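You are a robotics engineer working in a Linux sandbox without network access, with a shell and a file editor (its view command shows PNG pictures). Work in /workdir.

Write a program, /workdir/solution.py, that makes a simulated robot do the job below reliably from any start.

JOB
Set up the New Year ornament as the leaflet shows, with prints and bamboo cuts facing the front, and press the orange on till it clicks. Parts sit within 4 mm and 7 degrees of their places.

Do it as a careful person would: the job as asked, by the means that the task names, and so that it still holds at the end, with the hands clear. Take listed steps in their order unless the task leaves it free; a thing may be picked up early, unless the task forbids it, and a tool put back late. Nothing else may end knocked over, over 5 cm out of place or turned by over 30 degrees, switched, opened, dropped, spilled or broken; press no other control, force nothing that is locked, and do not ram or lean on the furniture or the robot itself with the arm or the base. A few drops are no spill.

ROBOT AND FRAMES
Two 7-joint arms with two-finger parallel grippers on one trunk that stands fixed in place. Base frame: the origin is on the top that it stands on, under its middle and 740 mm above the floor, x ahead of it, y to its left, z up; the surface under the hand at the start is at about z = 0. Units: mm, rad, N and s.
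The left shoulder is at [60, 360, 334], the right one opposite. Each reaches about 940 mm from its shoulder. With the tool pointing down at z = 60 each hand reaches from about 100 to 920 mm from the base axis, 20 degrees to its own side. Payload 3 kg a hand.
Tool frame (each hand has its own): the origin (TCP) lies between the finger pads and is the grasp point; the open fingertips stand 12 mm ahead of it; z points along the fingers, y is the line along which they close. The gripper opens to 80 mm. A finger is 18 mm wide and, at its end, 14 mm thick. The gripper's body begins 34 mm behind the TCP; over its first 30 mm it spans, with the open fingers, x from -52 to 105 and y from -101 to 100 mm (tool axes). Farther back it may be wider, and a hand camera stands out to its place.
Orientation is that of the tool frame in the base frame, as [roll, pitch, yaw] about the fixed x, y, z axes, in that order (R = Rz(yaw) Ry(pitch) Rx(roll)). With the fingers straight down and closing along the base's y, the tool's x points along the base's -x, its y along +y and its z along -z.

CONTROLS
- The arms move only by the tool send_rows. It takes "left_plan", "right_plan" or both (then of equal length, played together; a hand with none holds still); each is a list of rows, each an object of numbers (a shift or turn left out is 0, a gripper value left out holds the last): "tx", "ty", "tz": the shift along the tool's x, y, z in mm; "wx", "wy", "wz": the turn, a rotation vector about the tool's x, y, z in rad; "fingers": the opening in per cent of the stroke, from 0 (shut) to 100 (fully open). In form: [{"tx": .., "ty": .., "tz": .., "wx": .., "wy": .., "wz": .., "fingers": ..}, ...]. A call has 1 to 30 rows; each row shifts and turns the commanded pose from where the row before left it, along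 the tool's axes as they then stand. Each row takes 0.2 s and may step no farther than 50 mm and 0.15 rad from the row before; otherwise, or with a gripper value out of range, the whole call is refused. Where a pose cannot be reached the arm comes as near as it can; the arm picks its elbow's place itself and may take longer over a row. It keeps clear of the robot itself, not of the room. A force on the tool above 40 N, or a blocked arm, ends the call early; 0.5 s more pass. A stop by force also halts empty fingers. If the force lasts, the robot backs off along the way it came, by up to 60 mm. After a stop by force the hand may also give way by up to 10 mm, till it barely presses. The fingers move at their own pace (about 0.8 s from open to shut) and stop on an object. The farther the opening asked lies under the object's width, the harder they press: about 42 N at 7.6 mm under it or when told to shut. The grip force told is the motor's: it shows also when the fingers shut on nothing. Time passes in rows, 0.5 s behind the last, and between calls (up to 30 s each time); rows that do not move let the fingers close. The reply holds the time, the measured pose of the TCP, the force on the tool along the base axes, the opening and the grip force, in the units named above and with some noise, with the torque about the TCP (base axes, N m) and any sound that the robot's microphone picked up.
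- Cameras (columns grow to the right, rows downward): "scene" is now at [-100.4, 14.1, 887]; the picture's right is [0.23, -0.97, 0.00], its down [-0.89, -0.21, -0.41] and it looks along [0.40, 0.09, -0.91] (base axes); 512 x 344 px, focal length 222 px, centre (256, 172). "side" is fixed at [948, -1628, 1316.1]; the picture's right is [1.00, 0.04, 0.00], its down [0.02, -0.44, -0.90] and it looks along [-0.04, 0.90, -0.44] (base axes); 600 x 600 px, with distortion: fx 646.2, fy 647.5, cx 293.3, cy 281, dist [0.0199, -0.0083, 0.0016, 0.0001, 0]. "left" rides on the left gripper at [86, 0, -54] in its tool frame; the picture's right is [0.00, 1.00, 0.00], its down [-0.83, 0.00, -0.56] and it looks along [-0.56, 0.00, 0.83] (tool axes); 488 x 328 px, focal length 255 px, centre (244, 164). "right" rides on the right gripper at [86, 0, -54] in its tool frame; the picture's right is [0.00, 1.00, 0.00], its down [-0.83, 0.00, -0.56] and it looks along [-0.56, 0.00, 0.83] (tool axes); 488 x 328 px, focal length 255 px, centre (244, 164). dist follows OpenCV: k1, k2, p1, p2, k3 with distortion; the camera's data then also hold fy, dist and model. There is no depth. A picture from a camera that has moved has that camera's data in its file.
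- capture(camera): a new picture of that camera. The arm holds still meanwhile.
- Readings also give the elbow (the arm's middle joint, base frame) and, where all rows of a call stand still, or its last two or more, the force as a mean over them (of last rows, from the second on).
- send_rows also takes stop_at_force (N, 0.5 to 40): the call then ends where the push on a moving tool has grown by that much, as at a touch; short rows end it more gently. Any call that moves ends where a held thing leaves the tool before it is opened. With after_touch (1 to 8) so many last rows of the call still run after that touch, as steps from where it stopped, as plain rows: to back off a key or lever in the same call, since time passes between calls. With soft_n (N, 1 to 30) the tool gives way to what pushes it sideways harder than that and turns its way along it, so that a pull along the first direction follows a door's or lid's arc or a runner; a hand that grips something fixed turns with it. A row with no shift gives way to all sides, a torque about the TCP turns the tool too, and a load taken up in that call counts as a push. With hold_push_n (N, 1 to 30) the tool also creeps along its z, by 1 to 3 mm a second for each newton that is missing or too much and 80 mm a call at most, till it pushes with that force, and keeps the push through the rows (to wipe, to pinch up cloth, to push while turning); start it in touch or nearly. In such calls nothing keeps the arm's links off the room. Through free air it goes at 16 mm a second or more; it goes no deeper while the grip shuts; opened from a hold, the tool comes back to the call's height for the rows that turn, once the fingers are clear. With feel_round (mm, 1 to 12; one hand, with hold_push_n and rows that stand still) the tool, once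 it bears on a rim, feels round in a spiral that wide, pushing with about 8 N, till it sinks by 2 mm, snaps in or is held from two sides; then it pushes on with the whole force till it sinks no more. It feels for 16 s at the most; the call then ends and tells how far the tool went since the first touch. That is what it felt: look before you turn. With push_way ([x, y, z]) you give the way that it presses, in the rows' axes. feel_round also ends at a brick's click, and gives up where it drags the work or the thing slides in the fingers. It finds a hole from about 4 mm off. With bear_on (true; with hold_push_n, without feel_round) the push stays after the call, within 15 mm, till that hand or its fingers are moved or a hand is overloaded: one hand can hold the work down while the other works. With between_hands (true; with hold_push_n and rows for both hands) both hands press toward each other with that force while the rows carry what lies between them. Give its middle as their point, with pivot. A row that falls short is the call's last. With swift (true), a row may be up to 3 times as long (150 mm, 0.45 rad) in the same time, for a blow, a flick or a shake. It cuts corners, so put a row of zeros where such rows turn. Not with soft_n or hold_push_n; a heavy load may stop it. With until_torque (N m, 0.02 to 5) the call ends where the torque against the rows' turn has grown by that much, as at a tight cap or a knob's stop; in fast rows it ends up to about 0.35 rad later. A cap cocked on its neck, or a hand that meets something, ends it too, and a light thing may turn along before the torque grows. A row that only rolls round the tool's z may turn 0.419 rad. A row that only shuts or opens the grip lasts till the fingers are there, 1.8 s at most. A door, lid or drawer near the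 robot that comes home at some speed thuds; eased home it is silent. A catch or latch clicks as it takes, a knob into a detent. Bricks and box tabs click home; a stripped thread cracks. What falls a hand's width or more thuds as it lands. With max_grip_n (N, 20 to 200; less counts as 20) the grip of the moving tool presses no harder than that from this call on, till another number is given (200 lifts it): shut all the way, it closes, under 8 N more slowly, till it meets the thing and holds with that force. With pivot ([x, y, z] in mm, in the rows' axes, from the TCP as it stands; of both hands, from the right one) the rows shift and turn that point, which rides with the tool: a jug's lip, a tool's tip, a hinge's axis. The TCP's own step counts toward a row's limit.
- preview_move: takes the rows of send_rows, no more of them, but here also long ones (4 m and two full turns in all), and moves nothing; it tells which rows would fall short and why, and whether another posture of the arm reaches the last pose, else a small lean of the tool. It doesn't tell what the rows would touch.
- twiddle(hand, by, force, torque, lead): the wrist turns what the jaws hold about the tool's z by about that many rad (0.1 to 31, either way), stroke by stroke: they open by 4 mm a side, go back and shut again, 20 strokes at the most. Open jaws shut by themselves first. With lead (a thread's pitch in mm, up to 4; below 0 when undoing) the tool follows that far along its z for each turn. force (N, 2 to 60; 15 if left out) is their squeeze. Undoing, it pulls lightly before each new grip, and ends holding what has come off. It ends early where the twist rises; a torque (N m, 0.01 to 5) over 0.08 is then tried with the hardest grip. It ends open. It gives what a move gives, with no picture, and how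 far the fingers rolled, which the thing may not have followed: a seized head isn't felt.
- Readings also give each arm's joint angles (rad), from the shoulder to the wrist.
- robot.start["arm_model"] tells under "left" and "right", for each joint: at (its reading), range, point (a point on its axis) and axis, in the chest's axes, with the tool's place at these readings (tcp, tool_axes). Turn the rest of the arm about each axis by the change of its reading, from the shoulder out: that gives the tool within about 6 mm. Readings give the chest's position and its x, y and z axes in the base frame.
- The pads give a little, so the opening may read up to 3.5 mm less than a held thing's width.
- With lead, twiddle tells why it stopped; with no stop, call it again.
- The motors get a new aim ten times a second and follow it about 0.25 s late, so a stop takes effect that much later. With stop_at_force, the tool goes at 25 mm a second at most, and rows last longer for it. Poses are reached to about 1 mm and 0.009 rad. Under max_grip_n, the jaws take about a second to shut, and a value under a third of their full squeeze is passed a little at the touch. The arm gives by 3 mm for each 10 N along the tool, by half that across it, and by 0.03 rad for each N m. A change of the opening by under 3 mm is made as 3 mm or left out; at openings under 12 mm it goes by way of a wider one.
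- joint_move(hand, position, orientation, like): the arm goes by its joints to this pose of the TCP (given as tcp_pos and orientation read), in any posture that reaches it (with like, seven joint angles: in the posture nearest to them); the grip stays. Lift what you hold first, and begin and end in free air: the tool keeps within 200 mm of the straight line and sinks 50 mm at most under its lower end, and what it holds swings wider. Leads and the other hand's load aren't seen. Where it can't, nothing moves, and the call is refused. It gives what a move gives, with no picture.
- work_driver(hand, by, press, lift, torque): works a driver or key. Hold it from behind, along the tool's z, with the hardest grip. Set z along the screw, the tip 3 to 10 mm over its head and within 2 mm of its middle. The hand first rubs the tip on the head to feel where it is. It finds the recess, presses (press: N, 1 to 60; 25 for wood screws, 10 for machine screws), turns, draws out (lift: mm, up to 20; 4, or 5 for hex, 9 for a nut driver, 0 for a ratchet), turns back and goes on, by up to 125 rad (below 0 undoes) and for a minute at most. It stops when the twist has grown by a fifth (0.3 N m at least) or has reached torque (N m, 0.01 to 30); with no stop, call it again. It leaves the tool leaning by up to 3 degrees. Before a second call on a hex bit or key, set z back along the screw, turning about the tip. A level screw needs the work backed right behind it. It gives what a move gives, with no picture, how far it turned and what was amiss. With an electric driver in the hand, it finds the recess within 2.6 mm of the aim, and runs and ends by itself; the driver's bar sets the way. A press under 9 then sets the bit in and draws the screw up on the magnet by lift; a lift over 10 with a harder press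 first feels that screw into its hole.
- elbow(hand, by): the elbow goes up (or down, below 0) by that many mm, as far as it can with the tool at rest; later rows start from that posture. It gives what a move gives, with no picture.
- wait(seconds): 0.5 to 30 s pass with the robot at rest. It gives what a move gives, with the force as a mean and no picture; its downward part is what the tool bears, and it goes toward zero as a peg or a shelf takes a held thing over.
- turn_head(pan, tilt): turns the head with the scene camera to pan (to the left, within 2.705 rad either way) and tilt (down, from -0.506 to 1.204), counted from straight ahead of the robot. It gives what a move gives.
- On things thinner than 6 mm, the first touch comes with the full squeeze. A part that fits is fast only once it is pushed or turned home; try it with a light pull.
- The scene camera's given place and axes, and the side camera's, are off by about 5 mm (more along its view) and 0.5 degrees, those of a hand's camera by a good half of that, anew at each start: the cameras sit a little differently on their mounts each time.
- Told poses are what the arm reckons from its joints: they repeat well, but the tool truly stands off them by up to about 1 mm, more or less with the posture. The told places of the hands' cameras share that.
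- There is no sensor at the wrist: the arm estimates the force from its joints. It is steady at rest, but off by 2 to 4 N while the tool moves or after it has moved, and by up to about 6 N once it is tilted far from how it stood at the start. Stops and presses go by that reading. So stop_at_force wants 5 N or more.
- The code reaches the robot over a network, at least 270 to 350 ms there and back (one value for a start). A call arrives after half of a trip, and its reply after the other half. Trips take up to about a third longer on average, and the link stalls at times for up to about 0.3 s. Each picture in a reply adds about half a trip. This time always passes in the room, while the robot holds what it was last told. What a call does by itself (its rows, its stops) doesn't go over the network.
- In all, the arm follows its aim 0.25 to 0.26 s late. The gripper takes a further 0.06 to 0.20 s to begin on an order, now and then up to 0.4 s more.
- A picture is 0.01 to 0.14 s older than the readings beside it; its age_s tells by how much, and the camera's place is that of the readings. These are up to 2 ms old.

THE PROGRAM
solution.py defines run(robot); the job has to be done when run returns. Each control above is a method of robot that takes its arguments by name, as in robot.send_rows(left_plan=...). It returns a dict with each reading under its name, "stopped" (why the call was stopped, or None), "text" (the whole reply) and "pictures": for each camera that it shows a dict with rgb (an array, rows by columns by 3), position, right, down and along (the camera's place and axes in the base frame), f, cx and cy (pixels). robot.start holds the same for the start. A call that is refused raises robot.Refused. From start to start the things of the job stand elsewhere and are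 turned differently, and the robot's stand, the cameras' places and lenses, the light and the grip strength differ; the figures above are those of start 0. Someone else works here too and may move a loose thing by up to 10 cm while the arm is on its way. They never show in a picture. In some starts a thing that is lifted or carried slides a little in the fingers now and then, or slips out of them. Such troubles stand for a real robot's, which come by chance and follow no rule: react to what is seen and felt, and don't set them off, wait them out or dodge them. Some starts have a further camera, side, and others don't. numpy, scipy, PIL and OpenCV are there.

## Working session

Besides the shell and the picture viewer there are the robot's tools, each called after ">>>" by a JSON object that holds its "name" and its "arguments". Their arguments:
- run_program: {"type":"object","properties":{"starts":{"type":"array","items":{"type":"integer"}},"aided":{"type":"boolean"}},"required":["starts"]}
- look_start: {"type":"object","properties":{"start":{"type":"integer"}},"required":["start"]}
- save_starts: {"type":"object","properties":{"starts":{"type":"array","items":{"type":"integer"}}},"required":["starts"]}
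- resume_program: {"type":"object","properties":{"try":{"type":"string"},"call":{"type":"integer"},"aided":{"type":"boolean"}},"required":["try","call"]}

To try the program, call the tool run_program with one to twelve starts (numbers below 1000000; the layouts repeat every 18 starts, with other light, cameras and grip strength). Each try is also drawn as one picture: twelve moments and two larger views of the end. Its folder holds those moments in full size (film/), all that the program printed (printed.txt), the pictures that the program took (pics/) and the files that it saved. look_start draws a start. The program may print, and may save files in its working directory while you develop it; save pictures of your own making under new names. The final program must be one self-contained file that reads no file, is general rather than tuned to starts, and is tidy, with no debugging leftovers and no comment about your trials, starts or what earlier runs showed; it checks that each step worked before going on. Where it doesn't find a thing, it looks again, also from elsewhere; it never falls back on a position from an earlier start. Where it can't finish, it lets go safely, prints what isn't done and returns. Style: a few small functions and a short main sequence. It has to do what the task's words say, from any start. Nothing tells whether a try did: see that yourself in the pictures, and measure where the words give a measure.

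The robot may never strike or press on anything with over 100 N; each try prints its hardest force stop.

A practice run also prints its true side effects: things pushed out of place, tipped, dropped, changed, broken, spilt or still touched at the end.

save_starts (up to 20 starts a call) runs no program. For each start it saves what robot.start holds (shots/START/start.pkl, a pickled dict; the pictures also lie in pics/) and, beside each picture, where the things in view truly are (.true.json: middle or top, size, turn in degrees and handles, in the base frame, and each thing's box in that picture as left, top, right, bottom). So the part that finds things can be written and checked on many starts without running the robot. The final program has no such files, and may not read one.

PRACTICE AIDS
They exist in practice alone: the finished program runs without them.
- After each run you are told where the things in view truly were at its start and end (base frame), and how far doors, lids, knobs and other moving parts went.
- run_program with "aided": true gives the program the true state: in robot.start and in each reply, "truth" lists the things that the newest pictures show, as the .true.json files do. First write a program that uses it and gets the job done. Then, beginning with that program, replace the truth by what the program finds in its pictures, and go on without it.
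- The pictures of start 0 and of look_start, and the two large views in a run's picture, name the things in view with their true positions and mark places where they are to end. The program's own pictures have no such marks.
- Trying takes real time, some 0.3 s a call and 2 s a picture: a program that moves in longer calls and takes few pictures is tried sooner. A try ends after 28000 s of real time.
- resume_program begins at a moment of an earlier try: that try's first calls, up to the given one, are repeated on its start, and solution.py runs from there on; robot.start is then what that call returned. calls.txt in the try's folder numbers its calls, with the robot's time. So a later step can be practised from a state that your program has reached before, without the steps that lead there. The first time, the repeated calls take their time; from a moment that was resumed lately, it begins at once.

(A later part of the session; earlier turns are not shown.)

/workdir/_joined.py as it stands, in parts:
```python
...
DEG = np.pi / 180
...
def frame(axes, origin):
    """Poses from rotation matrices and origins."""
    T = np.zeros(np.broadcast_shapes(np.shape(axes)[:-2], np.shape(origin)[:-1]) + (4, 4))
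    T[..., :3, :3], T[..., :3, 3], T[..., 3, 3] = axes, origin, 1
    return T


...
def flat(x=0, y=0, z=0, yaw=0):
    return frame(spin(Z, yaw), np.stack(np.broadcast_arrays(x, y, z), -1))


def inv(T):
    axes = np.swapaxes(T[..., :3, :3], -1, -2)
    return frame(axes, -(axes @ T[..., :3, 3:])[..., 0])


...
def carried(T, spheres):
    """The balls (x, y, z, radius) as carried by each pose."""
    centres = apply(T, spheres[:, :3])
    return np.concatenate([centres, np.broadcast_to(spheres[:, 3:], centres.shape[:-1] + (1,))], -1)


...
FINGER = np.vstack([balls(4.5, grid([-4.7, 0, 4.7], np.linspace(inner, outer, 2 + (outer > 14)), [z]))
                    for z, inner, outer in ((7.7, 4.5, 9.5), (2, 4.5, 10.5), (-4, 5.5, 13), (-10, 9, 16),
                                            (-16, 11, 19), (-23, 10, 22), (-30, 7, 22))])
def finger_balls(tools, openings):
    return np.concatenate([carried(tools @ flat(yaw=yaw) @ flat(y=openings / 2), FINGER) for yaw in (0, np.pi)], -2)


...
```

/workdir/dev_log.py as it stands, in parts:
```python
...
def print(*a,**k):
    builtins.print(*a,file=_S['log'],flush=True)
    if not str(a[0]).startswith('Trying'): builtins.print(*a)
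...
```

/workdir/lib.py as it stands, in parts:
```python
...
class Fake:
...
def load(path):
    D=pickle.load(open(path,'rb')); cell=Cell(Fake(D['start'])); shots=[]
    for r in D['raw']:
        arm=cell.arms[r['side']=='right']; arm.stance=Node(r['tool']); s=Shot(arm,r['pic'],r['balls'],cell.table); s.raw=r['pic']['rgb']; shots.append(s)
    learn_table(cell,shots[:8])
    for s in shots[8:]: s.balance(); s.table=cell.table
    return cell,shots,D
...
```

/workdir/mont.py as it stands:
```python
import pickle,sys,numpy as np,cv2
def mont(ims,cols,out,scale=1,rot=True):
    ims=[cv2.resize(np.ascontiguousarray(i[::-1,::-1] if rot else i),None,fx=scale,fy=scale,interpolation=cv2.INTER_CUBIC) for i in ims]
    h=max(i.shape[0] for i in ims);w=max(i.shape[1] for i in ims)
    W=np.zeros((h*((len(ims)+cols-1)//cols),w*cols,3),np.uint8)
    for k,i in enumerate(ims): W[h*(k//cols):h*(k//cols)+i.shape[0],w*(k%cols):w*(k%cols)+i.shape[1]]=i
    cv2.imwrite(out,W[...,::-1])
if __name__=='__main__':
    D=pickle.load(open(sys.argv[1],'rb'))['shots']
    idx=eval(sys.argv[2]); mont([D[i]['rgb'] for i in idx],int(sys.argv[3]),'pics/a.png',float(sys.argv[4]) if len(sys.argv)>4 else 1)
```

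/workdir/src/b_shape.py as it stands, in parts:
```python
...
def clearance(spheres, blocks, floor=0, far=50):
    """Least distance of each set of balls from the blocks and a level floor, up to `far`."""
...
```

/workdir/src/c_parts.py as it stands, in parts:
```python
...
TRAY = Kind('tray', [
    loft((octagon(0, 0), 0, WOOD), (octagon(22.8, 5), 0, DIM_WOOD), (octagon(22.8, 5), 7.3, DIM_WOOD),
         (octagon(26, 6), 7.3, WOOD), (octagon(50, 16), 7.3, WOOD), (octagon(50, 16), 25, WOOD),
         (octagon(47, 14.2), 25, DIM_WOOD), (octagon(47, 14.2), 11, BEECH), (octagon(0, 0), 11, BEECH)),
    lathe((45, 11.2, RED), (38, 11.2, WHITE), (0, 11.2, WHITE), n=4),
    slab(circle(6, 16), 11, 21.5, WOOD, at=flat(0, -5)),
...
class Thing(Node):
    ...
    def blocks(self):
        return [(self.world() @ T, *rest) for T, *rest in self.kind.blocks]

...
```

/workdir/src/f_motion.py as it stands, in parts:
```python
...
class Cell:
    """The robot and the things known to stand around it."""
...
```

```bash
cd /workdir && cat src/e_arm.py src/f_motion.py; sed -n 240,275p runs/038_start177/calls.txt
```

```text
# ---------------------------------------------------------------- the arms' geometry

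def balls(radius, centres):
    return np.c_[centres, np.broadcast_to(radius, len(centres))]


def carried(T, spheres):
    """The balls (x, y, z, radius) as carried by each pose."""
    centres = apply(T, spheres[:, :3])
    return np.concatenate([centres, np.broadcast_to(spheres[:, 3:], centres.shape[:-1] + (1,))], -1)


def gap(some, others):
    """Least distance between two sets of balls."""
    between = norm(some[..., :, None, :3] - others[..., None, :, :3])
    return (between - some[..., :, None, 3] - others[..., None, :, 3]).min((-1, -2))


ROUGH_HAND = np.vstack([balls(42, grid([0], [-75, -38, 0, 38, 75], [-68])),
                        balls(24, grid([0], [-45, -15, 15, 45], [-12])),
                        balls(28, [[90, 0, -65], [50, 0, -80], [-38, 0, -62]]),
                        balls(50, [[0, 0, -130], [0, 45, -130]])])
HAND_BODY = np.vstack([balls(12, grid([-12, 12], np.linspace(-95, 95, 15), [-42])),
                       balls(27, grid([0], np.linspace(-84, 82, 10), [-62])),
                       balls(33, grid([0], np.linspace(-78, 76, 7), [-88])),
                       balls(13, grid([-43], [-9, 9], [-53, -71])),
                       balls(14, grid([82, 99], [-6, 6], [-57, -73])),
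                       balls(12, [[40, 0, -87], [55, 0, -81], [70, 0, -76]]),
                       balls(48, [[0, 0, -130], [0, 0, -165]]), balls(34, [[0, 62, -132]])])
FINGER = np.vstack([balls(4.5, grid([-4.7, 0, 4.7], np.linspace(inner, outer, 2 + (outer > 14)), [z]))
                    for z, inner, outer in ((7.7, 4.5, 9.5), (2, 4.5, 10.5), (-4, 5.5, 13), (-10, 9, 16),
                                            (-16, 11, 19), (-23, 10, 22), (-30, 7, 22))])


def finger_balls(tools, openings):
    return np.concatenate([carried(tools @ flat(yaw=yaw) @ flat(y=openings / 2), FINGER) for yaw in (0, np.pi)], -2)


def swing(axis, u, v):
    """The angle about the axis that takes u towards v."""
    return np.arctan2(dot(np.cross(u, v), axis), dot(u, v) - dot(u, axis) * dot(v, axis))


def swing_twice(a, b, u, v, branch):
    """The angles about two square axes that take u to v, turning about b first."""
    middle = (dot(v, a)[..., None] * a + dot(u, b)[..., None] * b
              + (branch * np.sqrt(dot(u, u) - dot(v, a) ** 2 - dot(u, b) ** 2))[..., None] * np.cross(a, b))
    return swing(a, middle, v), swing(b, u, middle)


class Linkage:
    """The joints of one arm, with balls for its links."""

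    def __init__(self, start, side):
        model = start['arm_model'][side]
        chest = frame(np.transpose(start['chest axes']), start['chest position'])
        self.at, (self.low, self.high) = np.array(model['at']), np.transpose(model['range'])
        self.whim = np.zeros(7)  # a liking for some postures, drawn anew so that a second try goes another way
        self.points, self.axes = apply(chest, np.array(model['point'])), unit(model['axis'] @ chest[:3, :3].T)
        self.tool_at = chest @ frame(Rotation.from_matrix(np.transpose(model['tool_axes'])).as_matrix(), model['tcp'])
        (shoulder, _, upper, elbow, wrist, _, flange), a = self.points, self.axes
        back, up = a[4] * np.sign(a[4] @ (elbow - wrist)), -self.tool_at[:3, 2]
        inward = -a[5] * np.sign(shoulder[1])
        self.link_balls = [
            (0, balls(66, [shoulder + 60 * a[1], shoulder - 60 * a[1]])),
            (1, balls(62, np.linspace(shoulder, upper, 5)[1:4])),
            (2, balls(66, [elbow + 50 * a[3], elbow - 50 * a[3]])),
            (4, balls(60, [wrist + 340 * back, wrist + 280 * back, wrist + 220 * back])),
            (4, balls([42, 42, 55], [wrist + k * back + j * inward for k, j in ((150, 60), (80, 85), (0, 70))])),
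            (5, balls(54, [wrist, flange + 75 * up, flange + 140 * up]))]

    def turn(self, joint, by):
        axes = spin(self.axes[joint], by)
        return frame(axes, self.points[joint] - axes @ self.points[joint])

    def forward(self, q):
        """The tool's pose and the links' balls for joint angles."""
        links = list(itertools.accumulate((self.turn(j, q[..., j] - self.at[j]) for j in range(7)), np.matmul))
        return links[6] @ self.tool_at, np.concatenate([carried(links[j], b) for j, b in self.link_balls], -2)

    @np.errstate(invalid='ignore')
    def postures(self, tools):
        """A fan of joint angles for each tool pose; NaN where one is out of range."""
        (shoulder, _, _, elbow, wrist, _, _), a = self.points, self.axes
        d7 = np.linspace(self.low[6] + 0.1, self.high[6] - 0.1, 48)[:, None, None] - self.at[6]
        G = (tools @ inv(self.tool_at))[..., None, None, None, :, :] @ self.turn(6, -d7)
        u, v, span = wrist - elbow, shoulder - elbow, apply(inv(G), shoulder) - wrist
        d4 = swing(a[3], u, v) - np.arccos((u @ u + v @ v - dot(span, span)) / (2 * norm(u) * norm(v)))
        both = np.array([1, -1])
        d5, d6 = swing_twice(a[4], a[5], span, apply(self.turn(3, -d4), shoulder) - wrist, both[:, None])
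        R = G[..., :3, :3] @ spin(a[5], -d6) @ spin(a[4], -d5) @ spin(a[3], -d4)
        d1, d2 = swing_twice(a[0], a[1], a[2], R @ a[2], both)
        d3 = swing(a[2], a[3], spin(a[1], -d2) @ spin(a[0], -d1) @ R @ a[3])
        q = np.stack(np.broadcast_arrays(d1, d2, d3, d4, d5, d6, d7), -1) + self.at
        q = ((q - self.low) % (2 * np.pi) + self.low).reshape(tools.shape[:-2] + (-1, 7))
        q[~((q > self.low + 0.05) & (q < self.high - 0.05)).all(-1)] = np.nan
        return q

    def strain(self, q):
        """How awkward a posture is."""
        room = np.minimum(q - self.low, self.high - q)
        return np.exp(-room / 0.2).sum(-1) * 2 + q ** 2 @ [0.03, 0, 0.12, 0, 0.06, 0, 0] + (q - self.at) @ self.whim
# ---------------------------------------------------------------- moving

FREE_AIR = 90  # the arms travel above this, over any loose part wherever it may be
ABOVE_ALL = 280  # and above this while the tall things are not yet found
MARGIN = 18
PARKED = np.array([-1.5, -0.4, 0, 1.9, 0, 1.5, -0.8])
JOINT_WEIGHTS = np.array([1, 1, 0.8, 1, 0.6, 0.6, 0.3])
MAST = [drum(58, 0, 60), block(96, 32, 0, 110, flat(-20)), drum(40, 0, 680, pose((-10, 0, 100), (0, -0.19, 0))),
        drum(110, 740, 980, flat(-120))]


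class Arm(Linkage):
    """An arm's readings, its camera, and what it holds."""

    def __init__(self, start, side):
        super().__init__(start, side)
        self.side, self.slip, self.load, self.span = side, Node(), None, 0
        self.refused, self.balked = collections.deque(maxlen=6), collections.deque(maxlen=6)  # postures
        self.note(start)
        picture = start['pictures'][side]
        axes = Rotation.from_matrix(np.transpose([picture[k] for k in ('right', 'down', 'along')])).as_matrix()
        self.mount = Node(inv(self.tool) @ frame(axes, picture['position']))
        self.aim, self.gain = self.tool, np.ones(3, np.float32)
        base = flat(*self.points[0, :2])
        self.base = [drum(104, 0, 180, base), drum(85, 0, 280, base), block(110, 110, 0, 80, base @ flat(-70), 60)]

    def note(self, reply):
        """Takes up the readings. `tool` is where the joints put the tool, `stance` where the pictures do."""
        def read(name):
            return np.array(reply[f'{self.side}_{name}'])
        self.tool = frame(Rotation.from_euler('xyz', read('orientation')).as_matrix(), read('tcp_pos'))
        self.q, self.width, self.force = read('joint angles'), float(read('gripper_width')), read('wrist_force')
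        self.stance = self.slip.parent = Node(self.tool)

    def reckoned(self, tool):
        """The reading at which the tool will truly have this pose, going by the last fit."""
        return self.tool @ inv(self.stance.T) @ tool

    def dazzled(self):
        """Whether its camera is so bright that pale things no longer show."""
        return self.gain.max() > 1.45

    def balking(self, q):
        """The dislike for postures with the wrist beside the arm's own base, or where the arm has not got before."""
        def wrist(q):
            return self.forward(q)[1][..., 13, :2]
        return (np.exp(np.minimum(240 - norm(wrist(q) - self.points[0, :2]), 60) / 20)
                + sum(8 * np.exp(-(norm(wrist(q) - wrist(p)) / 60) ** 2) for p in [*self.balked, *self.refused]))

    def rough_hand(self):
        return np.vstack([ROUGH_HAND, carried(self.load.T, bulk(self.load))]) if self.load else ROUGH_HAND

    def rough_balls(self, q):
        tool, links = self.forward(q)
        return np.concatenate([links, carried(tool, self.rough_hand())], -2)


def bulk(thing):
    """A few balls that cover a thing."""
    return balls(8, np.unique((np.vstack([thing.shape.corners, thing.shape.dots[:40]]) / 12).round(), axis=0) * 12)


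class Cell:
    """The robot and the things known to stand around it."""

    def __init__(self, robot):
        self.robot, self.things, self.board, self.holder, self.leaflet = robot, [], None, None, None
        self.floor, self.heard = ABOVE_ALL, ''
        self.table = ConvexHull(grid((-40, 800), (-740, 740))).equations
        self.arms = [Arm(robot.start, side) for side in ('left', 'right')]
        self.body = MAST + self.arms[0].base + self.arms[1].base  # with the berth that the robot gives itself

    def other(self, arm):
        return self.arms[arm is self.arms[0]]

    def call(self, control, **arguments):
        """Uses a control, and notices when a held thing has slipped out. Gives why it was stopped, if it was."""
        try:
            reply = getattr(self.robot, control)(**arguments)
        except self.robot.Refused as refusal:
            raise NoWay(f'{control} was refused: {refusal}') from None
        self.heard += str(reply.get('heard', ''))
        for arm in self.arms:
            arm.note(reply)
        for arm in self.arms:
            if arm.load and (arm.width < 0.35 * arm.span or 'left the tool' in str(reply['stopped'])):
                thing, arm.load = arm.load, None
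                thing.attach(None, flat(*arm.tool[:2, 3]))
                for each in self.arms:
                    each.aim = each.tool
                raise Lost(thing)
        return reply['stopped']

    def blocks(self, without=()):
        left_out = [*without, *(arm.load for arm in self.arms)]
        return [b for thing in self.things if thing not in left_out for b in thing.blocks()]

    def shoot(self, *arms):
        """Pictures from these hands, once they have come to rest."""
        self.call('wait', seconds=0.5)
        spheres = [part for a in self.arms
                   for part in (a.forward(a.q)[1], carried(a.tool, HAND_BODY), finger_balls(a.tool, a.width))]
        spheres += [balls(80, np.linspace(a.points[0] * [1, 1, 0], a.points[0], 5)) for a in self.arms]
        spheres = np.vstack([*spheres, balls(60, [[0, 0, 20], [0, 0, 90]])])
        pictures = [self.robot.capture(camera=arm.side)['pictures'][arm.side] for arm in arms]
        shots = [Shot(arm, picture, spheres, self.table) for arm, picture in zip(arms, pictures)]
        for shot in shots:
            shot.balance()
        return shots

    def slide(self, arm, tool, step=40, **options):
        """Moves the tool in a straight line. Gives why it was stopped, if it was."""
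        start, way = arm.aim, twist(inv(arm.aim) @ tool).reshape(2, 3)
        count, rows = int(max(norm(way) / (step, 0.1))) + 1, []
        for k in range(1, count + 1):
            row = twist(inv(arm.aim) @ start @ pose(*way * k / count))
            row = np.r_[row[:3].round(1), row[3:].round(3)]
            arm.aim = arm.aim @ pose(row[:3], row[3:])
            rows.append(dict(zip(('tx', 'ty', 'tz', 'wx', 'wy', 'wz'), row.tolist())))
        for k in range(0, count, 30):
            if stopped := self.call('send_rows', **{f'{arm.side}_plan': rows[k:k + 30]}, **options):
                arm.aim = start @ pose(*way * (apply(inv(start), arm.tool[:3, 3]) @ way[0]) / (way[0] @ way[0] + 1e-3))
                break
        if (apart(arm.aim, arm.tool) > (2.5, 0.03)).any():
            arm.aim = arm.tool
        return stopped

    def reach(self, arm, tool, step=40, suspect=None, **options):
        """Slides to a pose that nothing should keep the hand from. If something does, the suspect is looked for."""
        for _ in range(2):
            if stopped := self.slide(arm, tool, step, **options):
                break
            if (apart(tool, arm.tool) < (2.5, 0.03)).all():
                return
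        if stopped and 'blocked' not in stopped:
            raise Lost(suspect) if suspect else Trouble(f'the {arm.side} hand was {stopped}')
        arm.balked.append(arm.q)
        raise NoWay(f'the {arm.side} hand fell short')

    def grip(self, arm, opening, **options):
        self.call('send_rows', **{f'{arm.side}_plan': [{'fingers': min(opening / 0.8, 100)}]}, **options)

    def room(self, arm, q, others=None):
        """How much more than the margins each posture keeps from everything; below 0 it is too near."""
        spheres, other = arm.rough_balls(q), self.other(arm)
        others = other.rough_balls(other.q) if others is None else others
        return np.minimum.reduce([clearance(spheres[..., 5:, :], self.blocks(), self.floor) - MARGIN,
                                  self.robot_room(spheres, others), *[150 * norm(q - p) - 30 for p in arm.refused]])

    def robot_room(self, spheres, others):
        """How far an arm's balls keep from the robot's body, the other arm's balls and the arm's own links."""
        return np.minimum.reduce([clearance(spheres[..., 5:, :], self.body, -np.inf), gap(spheres, others) - 24,
                                  gap(spheres[..., :5, :], spheres[..., 12:, :]) - 26,
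                                  gap(spheres[..., 5:10, :], spheres[..., 16:, :]) - 8])

    def straying(self, arm, q):
        """How far each posture takes the load from where it is best carried: low, and over the table's open part."""
        if not arm.load:
            return 0 * q[..., 0]
        spot = apply(arm.forward(q)[0] @ arm.load.T, arm.load.shape.middle)
        under = balls(40, spot * [1, 1, 0] + 30 * Z)[:, None]
        return np.maximum.reduce([spot[:, 2] - 270, (spot[:, :2] @ self.table[:, :2].T + self.table[:, 2]).max(1) + 90,
                                  -clearance(under, self.leaflet.blocks() + self.body, -np.inf, 0)])

    def advance(self, arm, a, b, stray):
        """How far the straight way from posture a to b is clear. From a tight spot it only must not get tighter."""
        along = np.linspace(a, b, int(norm((b - a) * JOINT_WEIGHTS) / 0.035) + 2)
        room = self.room(arm, along)
        blocked = np.flatnonzero((room < min(room[0] - 0.5, -3)) | (self.straying(arm, along) > stray))
        return along[max(blocked[0] - 4, 0)] if len(blocked) else b

    def route(self, arm, goal):
        """Postures from here to the goal, with a clear straight way between each two.

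        Ways grow from both ends till they meet. The longer that takes, the farther the load may stray."""
        trees, target, least = ([[arm.q]], [[goal]]), goal, self.straying(arm, np.array([arm.q, goal])).max()
        for turn in range(900):
            stray = least + 15 + turn ** 2 / 300
            for tree in trees[::(-1) ** turn]:
                way = tree[norm((np.array([way[-1] for way in tree]) - target) * JOINT_WEIGHTS).argmin()]
                end = self.advance(arm, way[-1], target, stray)
                tree.append(way + [end])
                met, target = end is target, end
            if met:
                return self.shorten(arm, trees[0][-1] + trees[1][-1][-2::-1], stray)
            target = tree[DICE.integers(len(tree))][-1] + DICE.normal(0, min(0.1 + turn / 60, 0.6), 7)
            target = np.clip(target, arm.low + 0.15, arm.high - 0.15)
        raise NoWay(f'the {arm.side} arm has no clear way')

    def shorten(self, arm, way, stray):
        """Leaves out the postures that a way can do without."""
        for k in range(len(way) - 1, 0, -1):
            if k == 1 or self.advance(arm, way[0], way[k], stray) is way[k]:
                return way[:1] + self.shorten(arm, way[k:], stray)
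        return way

    def hop(self, arm, q, halvings=2):
        """One move by the joints. Where the robot refuses it, it is made in halves, and at last by rows."""
        tool = arm.forward(q)[0]
        try:
            stopped = self.call('joint_move', hand=arm.side, position=tool[:3, 3].tolist(), like=q.tolist(),
                                orientation=Rotation.from_matrix(tool[:3, :3]).as_euler('xyz').tolist())
        except NoWay:
            if halvings:
                self.hop(arm, (arm.q + q) / 2, halvings - 1)
                return self.hop(arm, q, halvings - 1)
            stopped = self.slide(arm, tool)
            if not stopped and abs((arm.q - q) * JOINT_WEIGHTS).max() > 0.25:
                arm.refused.append(q)
                raise
        arm.aim = arm.tool if stopped or (apart(tool, arm.tool) > (2.5, 0.03)).any() else tool
        if stopped:
            raise Trouble(f'the {arm.side} arm was {stopped}')

    def travel(self, arm, goal):
        """Takes the arm through free air to these joint angles, in short moves."""
        if abs(goal - arm.q).max() < 0.03:
            return
        way = self.route(arm, goal)
        for a, b in zip(way, way[1:]):
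            for q in np.linspace(a, b, int(abs((b - a) * JOINT_WEIGHTS).max() / 0.7) + 2)[1:]:
                self.hop(arm, q)

    def rise(self, arm):
        """Lifts the hand straight up into free air, gently at first."""
        height = min(headroom(self, arm.aim[None], arm.rough_hand())[0], 250)
        top = flat(z=height) @ arm.aim
        if height > 30:
            self.reach(arm, flat(z=25) @ arm.aim, step=7)
        if height > 0:
            self.reach(arm, top)

    def park(self, arm):
        if abs(arm.q - PARKED).max() > 0.3:
            self.travel(arm, PARKED)

    def make_way(self, arm):
        """Parks the other arm. Where this one is in its way, it leaves first."""
        try:
            self.park(self.other(arm))
        except NoWay:
            self.park(arm)
            self.park(self.other(arm))

    def aim_camera(self, arms, spot, distances, tilts, dislike, subjects=(), others=None):
        """Takes one of the hands to where its camera has a free view of the spot. Gives that arm, or None."""
        heading, tilt, distance = grid(np.arange(0, 360, 20) * DEG, np.multiply(tilts, DEG), distances).T
        looking_down = frame([Y, X, -Z], np.outer(distance, Z))
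        cameras = flat(*spot, heading) @ frame(spin(Y, -tilt), np.zeros(3)) @ looking_down
        towards = unit(cameras[:, :3, 3] - spot)
        sight = np.stack([balls(8, spot + towards * s) for s in np.linspace(45, min(distances) - 40, 16)], 1)
        hidden = clearance(sight, self.blocks(subjects) + MAST, -np.inf) < 0
        if others is not None:
            hidden |= gap(sight, others[others[:, 3] > 8]) < -8
        wish, options = 4 * hidden + distance / 200 + dislike(towards), []
        for arm in arms:
            Q = arm.postures(cameras @ inv(arm.mount.T))
            cost = np.nan_to_num(arm.strain(Q) / 2 + norm((Q - arm.q) * JOINT_WEIGHTS) / 6, nan=np.inf) + wish[:, None]
            best = np.argsort(cost, 1)[:, :12:4]
            Q, cost = np.take_along_axis(Q, best[..., None], 1), np.take_along_axis(cost, best, 1)
            Q, cost = Q[cost < np.inf], cost[cost < np.inf] + 10 * arm.dazzled()
            if len(Q):
                rooms = self.room(arm, Q, self.other(arm).rough_balls(PARKED) if others is None else others)
                options += [(c + 3 * np.exp(-room / 10), arm, q) for c, q, room in zip(cost, Q, rooms) if room > 3]
        for _, arm, q in sorted(options, key=lambda option: option[0])[:12:3]:
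            try:
                if others is None:
                    self.make_way(arm)
                self.travel(arm, q)
                return arm
            except NoWay as trouble:
                print(f'Trying another view, as {trouble}.')
        return None

    def look(self, spot, distances, tilts, dislike, arms=None, subjects=()):
        """A list with a picture of the spot, or without where no hand gets there."""
        arm = self.aim_camera(arms or self.arms, np.array(spot, float), distances, tilts, dislike, subjects)
        return self.shoot(arm) if arm else []


def headroom(cell, tools, hand):
    """How far each tool has to go up till the hand (balls) is in free air."""
    spheres = carried(tools, hand)
    least = np.maximum(cell.floor + MARGIN + 4 - (spheres[..., 2] - spheres[..., 3]).min(-1), 0)
    height, blocks = np.full(len(tools), np.inf), cell.blocks()
    for more in range(0, 220, 20):
        low = np.flatnonzero(height == np.inf)
        free = low[clearance(spheres[low] + np.outer(least[low] + more, [0, 0, 1, 0])[:, None], blocks) > MARGIN + 3]
        height[free] = least[free] + more
    return height
240 470.6 s send_rows
241 471.9 s wait
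242 472.2 s capture
243 474.9 s send_rows
244 476.2 s wait
245 476.5 s capture
246 478.6 s send_rows
247 480.2 s send_rows
248 482.4 s send_rows
249 483.9 s joint_move
250 486.7 s joint_move
251 489.4 s joint_move
252 490.8 s joint_move
253 492.2 s wait
254 492.5 s capture
255 496.6 s joint_move
256 498.7 s joint_move
257 500.7 s send_rows
258 502.0 s wait
259 502.3 s capture
260 502.8 s capture
261 507.0 s send_rows
262 508.3 s wait
263 508.7 s capture
264 509.2 s capture
265 512.8 s send_rows
266 515.8 s send_rows
267 517.1 s wait
268 517.5 s capture
269 518.0 s capture
270 522.6 s send_rows
271 524.3 s send_rows
272 525.3 s send_rows
273 526.6 s wait
274 526.9 s capture
275 527.4 s capture
```

```bash
cd /workdir && export OMP_NUM_THREADS=1 OPENBLAS_NUM_THREADS=1 && cat > t150.py <<'E'
from lib import *
def tool_of(f):
    c=json.load(open(f)); C=frame(Rotation.from_matrix(np.transpose([c[k] for k in('right','down','along')])).as_matrix(),c['position'])
    return C@inv(M)
cell=Cell(Fake(pickle.load(open('/workdir/shots/0/start.pkl','rb')))); M=cell.arms[1].mount.T
T=tool_of('runs/038_start177/pics/311_right.json')
tray=Thing(TRAY,flat(320,130,14+36.7,-90*DEG)); 
print(inv(tray.T)@T)
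for o in (57,61,62,63,65,69):
    print(o, clearance(finger_balls(T[None],np.array([o])),tray.blocks(),far=12), [clearance(carried(T@flat(yaw=y)@flat(y=o/2),FINGER),tray.blocks(),far=12) for y in (0,np.pi)])
E
python t150.py; cat t34.py | head -80; cat dev_log.py
```

```text
[[ 0.34 -0.94 -0.   -0.89]
 [-0.94 -0.34  0.   -6.98]
 [-0.    0.   -1.   31.17]
 [ 0.    0.    0.    1.  ]]
57 [4.29] [np.float64(4.288742416748789), np.float64(5.965227315042444)]
61 [2.41] [np.float64(2.411522864168944), np.float64(4.256798229827428)]
62 [1.94] [np.float64(1.9422179760239544), np.float64(3.7878723020860434)]
63 [1.47] [np.float64(1.472913087878993), np.float64(3.3185674139410537)]
65 [0.53] [np.float64(0.5343033115890705), np.float64(2.379957637651131)]
69 [-1.34] [np.float64(-1.342916240990803), np.float64(0.5027380850712575)]
"""a mock robot that follows orders exactly, with vision replaced by the truth: tests the logic and the planner"""
from lib import *
import traceback
LAY=pickle.load(open('layouts.pkl','rb'))
class Mock:
    class Refused(Exception): pass
    def __init__(s,start):
        s.start=start; s.r={k:v for k,v in start.items()}; s.r['stopped']=None; s.n=0
    def tool(s,side): return frame(Rotation.from_euler('xyz',s.r[side+'_orientation']).as_matrix(),s.r[side+'_tcp_pos'])
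    def set(s,side,T,q):
        s.r[side+'_orientation']=Rotation.from_matrix(T[:3,:3]).as_euler('xyz'); s.r[side+'_tcp_pos']=T[:3,3]; s.r[side+'_joint angles']=q
    def wait(s,**k): return s.r
    def joint_move(s,hand,position,orientation,like):
        s.n+=1; s.set(hand,frame(Rotation.from_euler('xyz',orientation).as_matrix(),position),np.array(like)); return s.r
    def send_rows(s,**k):
        side='left' if 'left_plan' in k else 'right'; T=s.tool(side); arm=s.cell.arms[side=='right']; q=np.array(s.r[side+'_joint angles']); s.n+=1
        for row in k[side+'_plan']:
            if 'tx' in row:
                T=T@pose([row[a] for a in('tx','ty','tz')],[row[a] for a in('wx','wy','wz')]); Q=arm.postures(T); d=np.nan_to_num(norm(Q-q),nan=9)
                if d.min()<1: q=Q[d.argmin()]
                elif not s.n==getattr(s,'told',0) and '-j' in sys.argv: s.told=s.n; print('   jump',side,T[:3,3])
            if 'fingers' in row: s.r[side+'_gripper_width']=row['fingers']*.8 or s.width
        s.r['heard']='snap' if 'hold_push_n' in k else ''
        s.set(side,T,q); return s.r
def LOG(what,cell,t,shots,seat=None):
    if any(w in what for w in('TROUBLE','aside','shift')) or VERBOSE and 'gripped' in what: print('  ',t and t.name,what,flush=True)
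S.LOG=LOG; VERBOSE='-v' in sys.argv
class NoShot:
    def __init__(s,arm): s.arm=arm; s.T=arm.tool@arm.mount.T
    def camera(s): return s.T
S.Cell.shoot=lambda self,*arms:[NoShot(a) for a in arms]
S.find_again=lambda cell,thing,*a:setattr(thing,'lost',False); S.shifted=lambda *a:False; S.fit=lambda *a,**k:None; S.seen=S.measure=S.settle=lambda *a:1; S.support=lambda *a:(1,1); S.watch=lambda *a:[]
_seize=S.seize
def seize(cell,pick,force): cell.robot.width=pick.width; _seize(cell,pick,force)
S.seize=seize
_route=S.Cell.route
def route(self,arm,goal):
    t0=time.time()
    try: way=_route(self,arm,goal)
    except NoWay: way=None
    if '-r' in sys.argv and (way is None or len(way)>2):
        r,self.robot=self.robot,None; pickle.dump((self,arm.side,goal,way is None),open('routes/%d_%d.pkl'%(n,r.n),'wb')); self.robot=r
    if way is None: raise NoWay('no clear way')
    return way
S.Cell.route=route
S.Kind.__reduce__=lambda k:(kind_named,(k.name,))
for n in [] if __name__!="__main__" else [int(a) for a in sys.argv[1:] if a[0]!='-']:
    robot=Mock(pickle.load(open(f'shots/{n}/start.pkl','rb'))); t0=time.time()
    def survey(cell):
        robot.cell=cell; cell.things=true_things(LAY[n%18]); cell.floor=FREE_AIR
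        cell.board,cell.holder,cell.leaflet=[[t for t in cell.things if t.kind is k][0] for k in(BOARD,HOLDER,LEAFLET)]
        for t in cell.things:
            if t.kind in SLOTS: t.attach(cell.holder)
        for a in cell.arms: cell.hop(a,PARKED)
    S.survey=survey; print('layout',n,flush=True)
    try: S.run(robot)
    except Exception: traceback.print_exc()
    print('   %d moves, %.0f s'%(robot.n,time.time()-t0),flush=True)
import pickle,time,traceback
np.set_printoptions(precision=1,suppress=True,linewidth=200)
_NAMES={'lacquer board':'board','offering stand foot':'foot','offering tray':'tray','straw tub':'tub','bamboo bundle':'bamboo','sake barrel':'barrel','gold screen':'screen','red fan':'fan','greeting plaque':'plaque','toy orange':'orange','ornament holder':'holder'}
_S=dict(truth=[],n=0,t0=time.time(),log=open('log.txt','w'),shots=0)
def _p(*a): builtins.print(*a,file=_S['log'],flush=True)
import builtins
def print(*a,**k):
    builtins.print(*a,file=_S['log'],flush=True)
    if not str(a[0]).startswith('Trying'): builtins.print(*a)
def _truth_err(thing):
    T=thing.world(); c=apply(T,thing.shape.middle)
    u=[u for u in _S['truth'] if _NAMES.get(u['name'],u['name'])==thing.name]
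    if not u: return ''
    u=min(u,key=lambda u:norm(u['centre']-c)); p=thing.kind.period or 1e-3
    return 'err %s yaw %.0f tilt %.0f/%s'%(c-u['centre'],(yaw_of(T)/DEG-u['yaw']+p/2)%p-p/2,np.arccos(min(T[2,2],1))/DEG,u['tilt'])
def LOG(what,cell,t,shots,seat=None):
    if shots is None: return _p('       ',what,'c%d'%_S.get('calls',0) if 'TROUBLE' in what else '')
    _S['n']+=1; n=_S['n']; head='%3d c%d t%.0f'%(n,_S.get('calls',0),time.time()-_S['t0'])
    if t is None:
        for t in cell.things: _p(head,what,t.name,t.world()[:3,3],'%.0f'%(yaw_of(t.world())/DEG),_truth_err(t))
        return
    m=''
    if shots:
        m='merit %.2f '%seen(cell,shots,t)+' '.join('%s%.2f/%d'%(s.arm.side[0],*support([s],[t],cell.things)) for s in shots)
        state=dict(what=what,thing=cell.things.index(t),base=cell.things.index(seat.base) if seat else None,things=[(x.name,x.world()) for x in cell.things],truth=_S['truth'],
                   shots=[dict(side=s.arm.side,jpg=cv2.imencode('.png',s.raw)[1],f=s.f,centre=s.centre,stance=s.stance.T,tool=s.tool,mount=s.arm.mount.T,gain=s.arm.gain,balls=s.balls,table=s.table,width=s.width,load=s.arm.load is t) for s in shots])
        pickle.dump(state,open('s%03d.pkl'%n,'wb'))
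    arm=[a for a in cell.arms if a.load is t]
    _p(head,t.name,what,m,'miss',seat.miss() if seat else '',_truth_err(t) if shots else '','slip %s'%(twist(t.T@inv(_S.get('held',t.T)))*[1,1,1,57,57,57]) if arm and shots else '')
    if arm and 'held' not in _S: _S['held']=t.T
    if 'gripped' in what: _S.pop('held',0)
_run,_init,_call=run,Shot.__init__,Cell.call
def _keep(self,arm,picture,*a):
    _init(self,arm,picture,*a); self.raw=picture['rgb']; self.tool=arm.tool; self.width=arm.width
Shot.__init__=_keep
def _logged(self,control,**k):
    h=len(self.heard)
    try: r=_call(self,control,**k)
    except NoWay as e:
        if control=='joint_move':
            arm=self.arms[k['hand']=='right']
            _p('    REFUSED',arm.side,'from',np.round(arm.q,2).tolist(),'to',np.round(k['like'],2).tolist(),'other',np.round(self.other(arm).q,2).tolist(),'room',self.room(arm,np.array(k['like'])),'load',arm.load and arm.load.name,str(e)[-60:])
        raise
    finally: _S['calls']=_S.get('calls',0)+1
    if r: _p('    stopped:',control,r[:20],r[26:34],r[41:90])
    if self.heard[h:]: _p('    heard:',self.heard[h:])
    return r
Cell.call=_logged
def run(robot):
    cap=robot.capture
    def capture(**k):
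        r=cap(**k); _S['calls']=_S.get('calls',0)+1
        for t in r.get('truth') or []:
            same=[u for u in _S['truth'] if u['name']==t['name']]
            if len(same)>=(2 if t['name'] in('straw tub','bamboo bundle') else 1) or any(norm(np.subtract(u['centre'],t['centre']))<15 for u in same):
                seen_now=[x['centre'] for x in r['truth'] if x is not t]
                same=[u for u in same if u['centre'] not in seen_now] or same
                _S['truth'].remove(min(same,key=lambda u:norm(np.subtract(u['centre'],t['centre']))))
            _S['truth']=_S['truth']+[t]
        return r
    robot.capture=capture
    try: _run(robot)
    except Exception:
        _p(traceback.format_exc()); print(traceback.format_exc()[-400:])
```

```bash
cd /workdir && python - <<'E'
import cv2,numpy as np
ims=[cv2.resize(cv2.imread(f'runs/038_start177/pics/{n}.png'),None,fx=2,fy=2,interpolation=cv2.INTER_CUBIC) for n in ('311_right','317_right')]
cv2.imwrite('pics/cs2.png',np.vstack(ims))
E
```

```text
(no output)
```

View /workdir/pics/cs2.png

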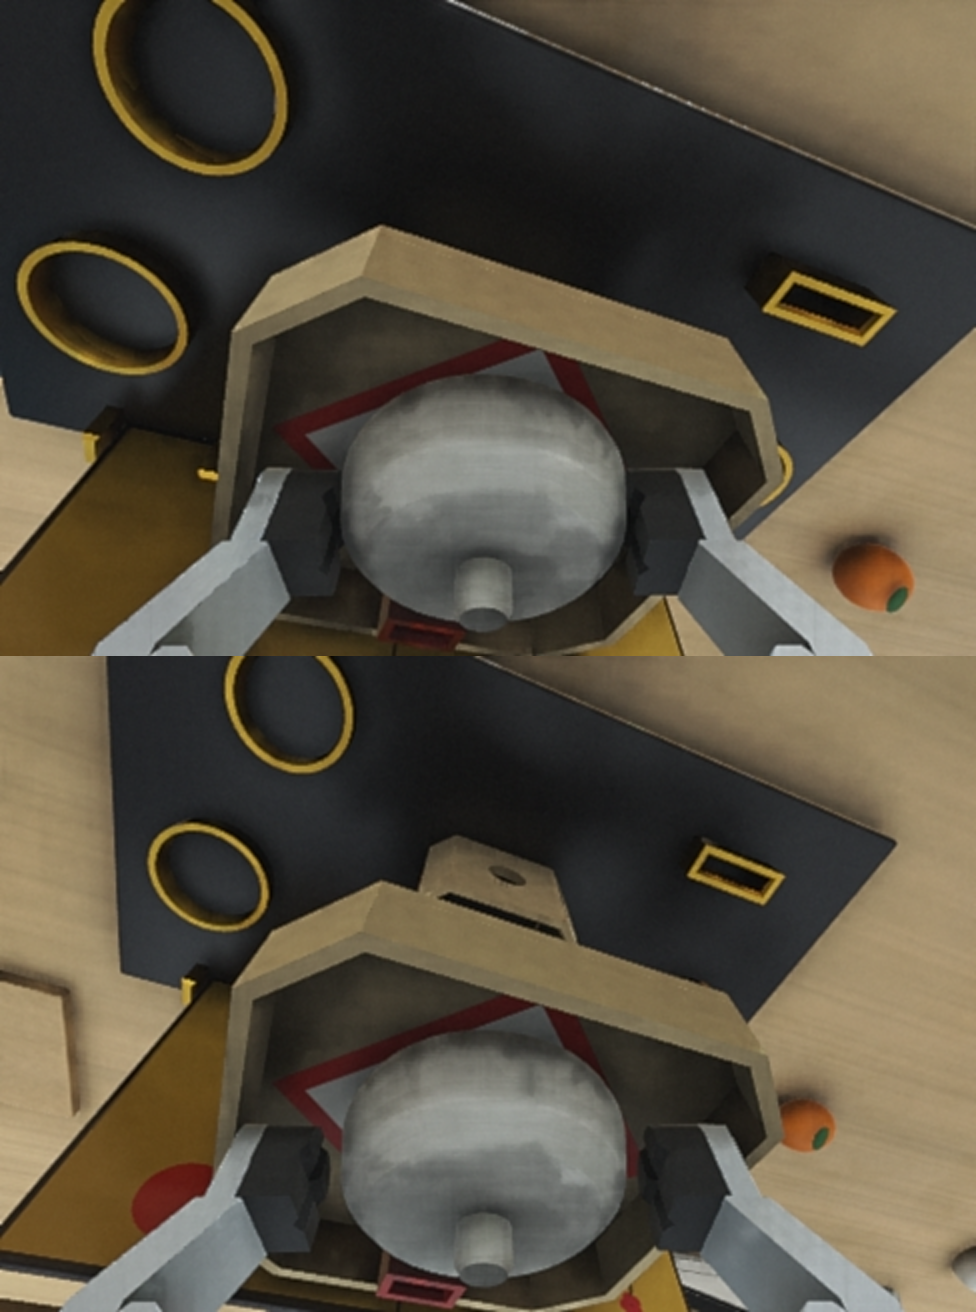

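```bash
cd /workdir && grep -h "large mochi gripped" runs/03[3-7]_*/log.txt | awk '{print $8,$12}' | sort | uniq -c | sort -k2 -n | tr '\n' ';'; echo; cat > t151.py <<'E'
"""the tool's pose in the tray at the large mochi's release, in logged runs"""
from lib import *
for run in sorted(glob.glob('runs/03[3-7]_*')):
    try: L=[l for l in open(run+'/log.txt') if 'large mochi verify' in l]
    except FileNotFoundError: continue
    if not L: continue
    n=int(L[-1].split()[0])-1
    try: D=pickle.load(open(run+'/s%03d.pkl'%n,'rb')); D2=pickle.load(open(run+'/s%03d.pkl'%(n+1),'rb'))
    except FileNotFoundError: continue
    tray=Thing(TRAY,dict(D['things'])['tray']); T=D['shots'][0]['stance']; R=inv(tray.T)@T; o=D2['shots'][0]['width']
    print(run[5:], 'heading %4.0f pitch %3.0f z %.1f held %.1f open %.1f'%((np.arctan2(R[1,1],R[0,1])/DEG+90)%180-90,np.arccos(-R[2,2])/DEG,R[2,3],D['shots'][0]['width'],o), np.array([clearance(carried(T@flat(yaw=y)@flat(y=o/2),FINGER),tray.blocks(),far=12) for y in (0,np.pi)]))
E
export OMP_NUM_THREADS=1 OPENBLAS_NUM_THREADS=1; python t151.py
```

```text
      1 55.8 -10;      1 55.8 0;      1 55.8 30;      1 55.8 50;      4 55.9 0;      5 55.9 -10;      1 56.0 0;      2 56.0 -10;      1 56.1 -10;      1 56.1 0;      1 56.1 30;      3 56.2 -10;      3 56.2 30;      1 56.4 0;      4 56.4 -10;      1 56.6 0;      2 56.6 -10;      1 56.7 30;      2 56.7 -10;      2 56.7 0;      1 56.8 0;      1 56.8 30;      1 56.8 40;      2 56.8 -10;      2 56.8 20;      1 56.9 40;      1 57.0 0;      2 57.0 -10;      1 57.1 -10;
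033_start123 heading  -30 pitch   0 z 31.3 held 56.4 open 65.4 [2.62 4.37]
033_start124 heading  -40 pitch  40 z 31.0 held 56.8 open 68.8 [3.96 4.61]
033_start125 heading   30 pitch   0 z 31.8 held 55.9 open 65.0 [4.04 3.58]
033_start126 heading  -30 pitch  10 z 31.4 held 55.9 open 65.0 [3.49 3.5 ]
033_start127 heading   30 pitch   0 z 31.3 held 55.9 open 64.9 [3.32 4.34]
033_start128 heading   30 pitch  10 z 31.7 held 56.7 open 64.8 [3.08 4.26]
033_start129 heading  -30 pitch  10 z 30.5 held 56.0 open 64.6 [3.78 3.23]
033_start130 heading  -40 pitch  30 z 31.3 held 56.2 open 69.0 [4.45 5.16]
033_start131 heading  -30 pitch  20 z 31.4 held 56.8 open 65.0 [2.54 4.05]
033_start132 heading   30 pitch  10 z 31.6 held 56.7 open 64.8 [3.68 3.59]
033_start133 heading   30 pitch  10 z 31.8 held 56.4 open 65.3 [2.98 4.12]
033_start134 heading  -40 pitch  30 z 32.2 held 56.1 open 69.0 [4.44 6.07]
035_start135 heading   30 pitch   0 z 31.4 held 56.0 open 65.0 [4.16 3.24]
035_start136 heading  -30 pitch  10 z 31.3 held 56.2 open 65.2 [3.86 2.99]
035_start137 heading  -40 pitch  30 z 33.5 held 55.6 open 68.8 [4.77 6.96]
035_start138 heading   30 pitch  10 z 31.6 held 56.8 open 64.8 [3.47 3.74]
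035_start139 heading   30 pitch  10 z 31.8 held 56.0 open 65.0 [3.59 3.74]
035_start140 heading   30 pitch  10 z 31.7 held 56.6 open 64.4 [3.34 4.31]
035_start141 heading   30 pitch  10 z 31.3 held 56.0 open 64.8 [3.39 3.87]
035_start142 heading  -40 pitch  40 z 31.6 held 56.8 open 68.8 [3.67 5.51]
035_start143 heading  -30 pitch   0 z 31.6 held 56.8 open 64.9 [3.76 3.75]
035_start144 heading  -30 pitch  10 z 30.9 held 55.9 open 65.0 [4.08 2.69]
035_start145 heading   30 pitch  10 z 30.7 held 57.0 open 64.8 [3.01 3.8 ]
035_start146 heading   30 pitch  10 z 31.6 held 57.1 open 65.0 [3.22 3.99]
036_start147 heading  -30 pitch  10 z 31.1 held 55.7 open 64.7 [4.06 3.15]
036_start148 heading   30 pitch  10 z 31.6 held 56.1 open 65.1 [3.5  3.74]
036_start149 heading   40 pitch  20 z 31.1 held 56.8 open 68.9 [5.64 4.65]
036_start150 heading   30 pitch  10 z 31.1 held 55.8 open 64.8 [2.84 4.3 ]
036_start151 heading   30 pitch   0 z 30.7 held 55.5 open 65.7 [3.86 3.22]
036_start152 heading  -40 pitch  30 z 32.1 held 56.2 open 69.1 [3.95 6.32]
036_start153 heading   30 pitch  10 z 31.4 held 55.9 open 65.1 [3.08 3.96]
036_start154 heading   30 pitch  10 z 31.2 held 56.4 open 64.6 [3.82 3.54]
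036_start155 heading  -40 pitch  30 z 32.2 held 56.7 open 68.8 [4.14 6.18]
036_start156 heading   30 pitch  10 z 32.1 held 56.6 open 65.0 [2.66 4.72]
036_start157 heading  -30 pitch   0 z 30.7 held 57.0 open 64.8 [4.2  3.56]
036_start158 heading   30 pitch   0 z 30.8 held 55.9 open 64.8 [4.44 3.24]
037_start159 heading   30 pitch   0 z 31.2 held 56.7 open 64.8 [4.47 3.3 ]
037_start160 heading  -40 pitch  30 z 32.1 held 56.8 open 68.6 [3.91 6.56]
037_start161 heading  -30 pitch   0 z 31.3 held 56.1 open 65.1 [3.77 3.79]
037_start162 heading  -30 pitch  10 z 31.5 held 57.0 open 64.8 [4.44 2.7 ]
037_start163 heading   30 pitch   0 z 31.3 held 55.9 open 64.7 [3.29 4.62]
037_start164 heading   30 pitch  10 z 31.2 held 56.0 open 65.0 [2.71 4.23]
037_start165 heading   30 pitch   0 z 32.0 held 56.7 open 64.8 [4.06 3.77]
037_start169 heading   30 pitch   0 z 31.5 held 56.6 open 64.8 [3.69 4.05]
037_start172 heading   30 pitch  10 z 31.0 held 56.4 open 64.6 [3.3  4.04]
037_start173 heading  -40 pitch  30 z 31.1 held 55.8 open 68.8 [3.71 5.65]
037_start174 heading   30 pitch  10 z 31.4 held 55.9 open 64.8 [3.65 3.65]
037_start176 heading   30 pitch  10 z 30.8 held 56.2 open 65.1 [3.6  3.14]
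```

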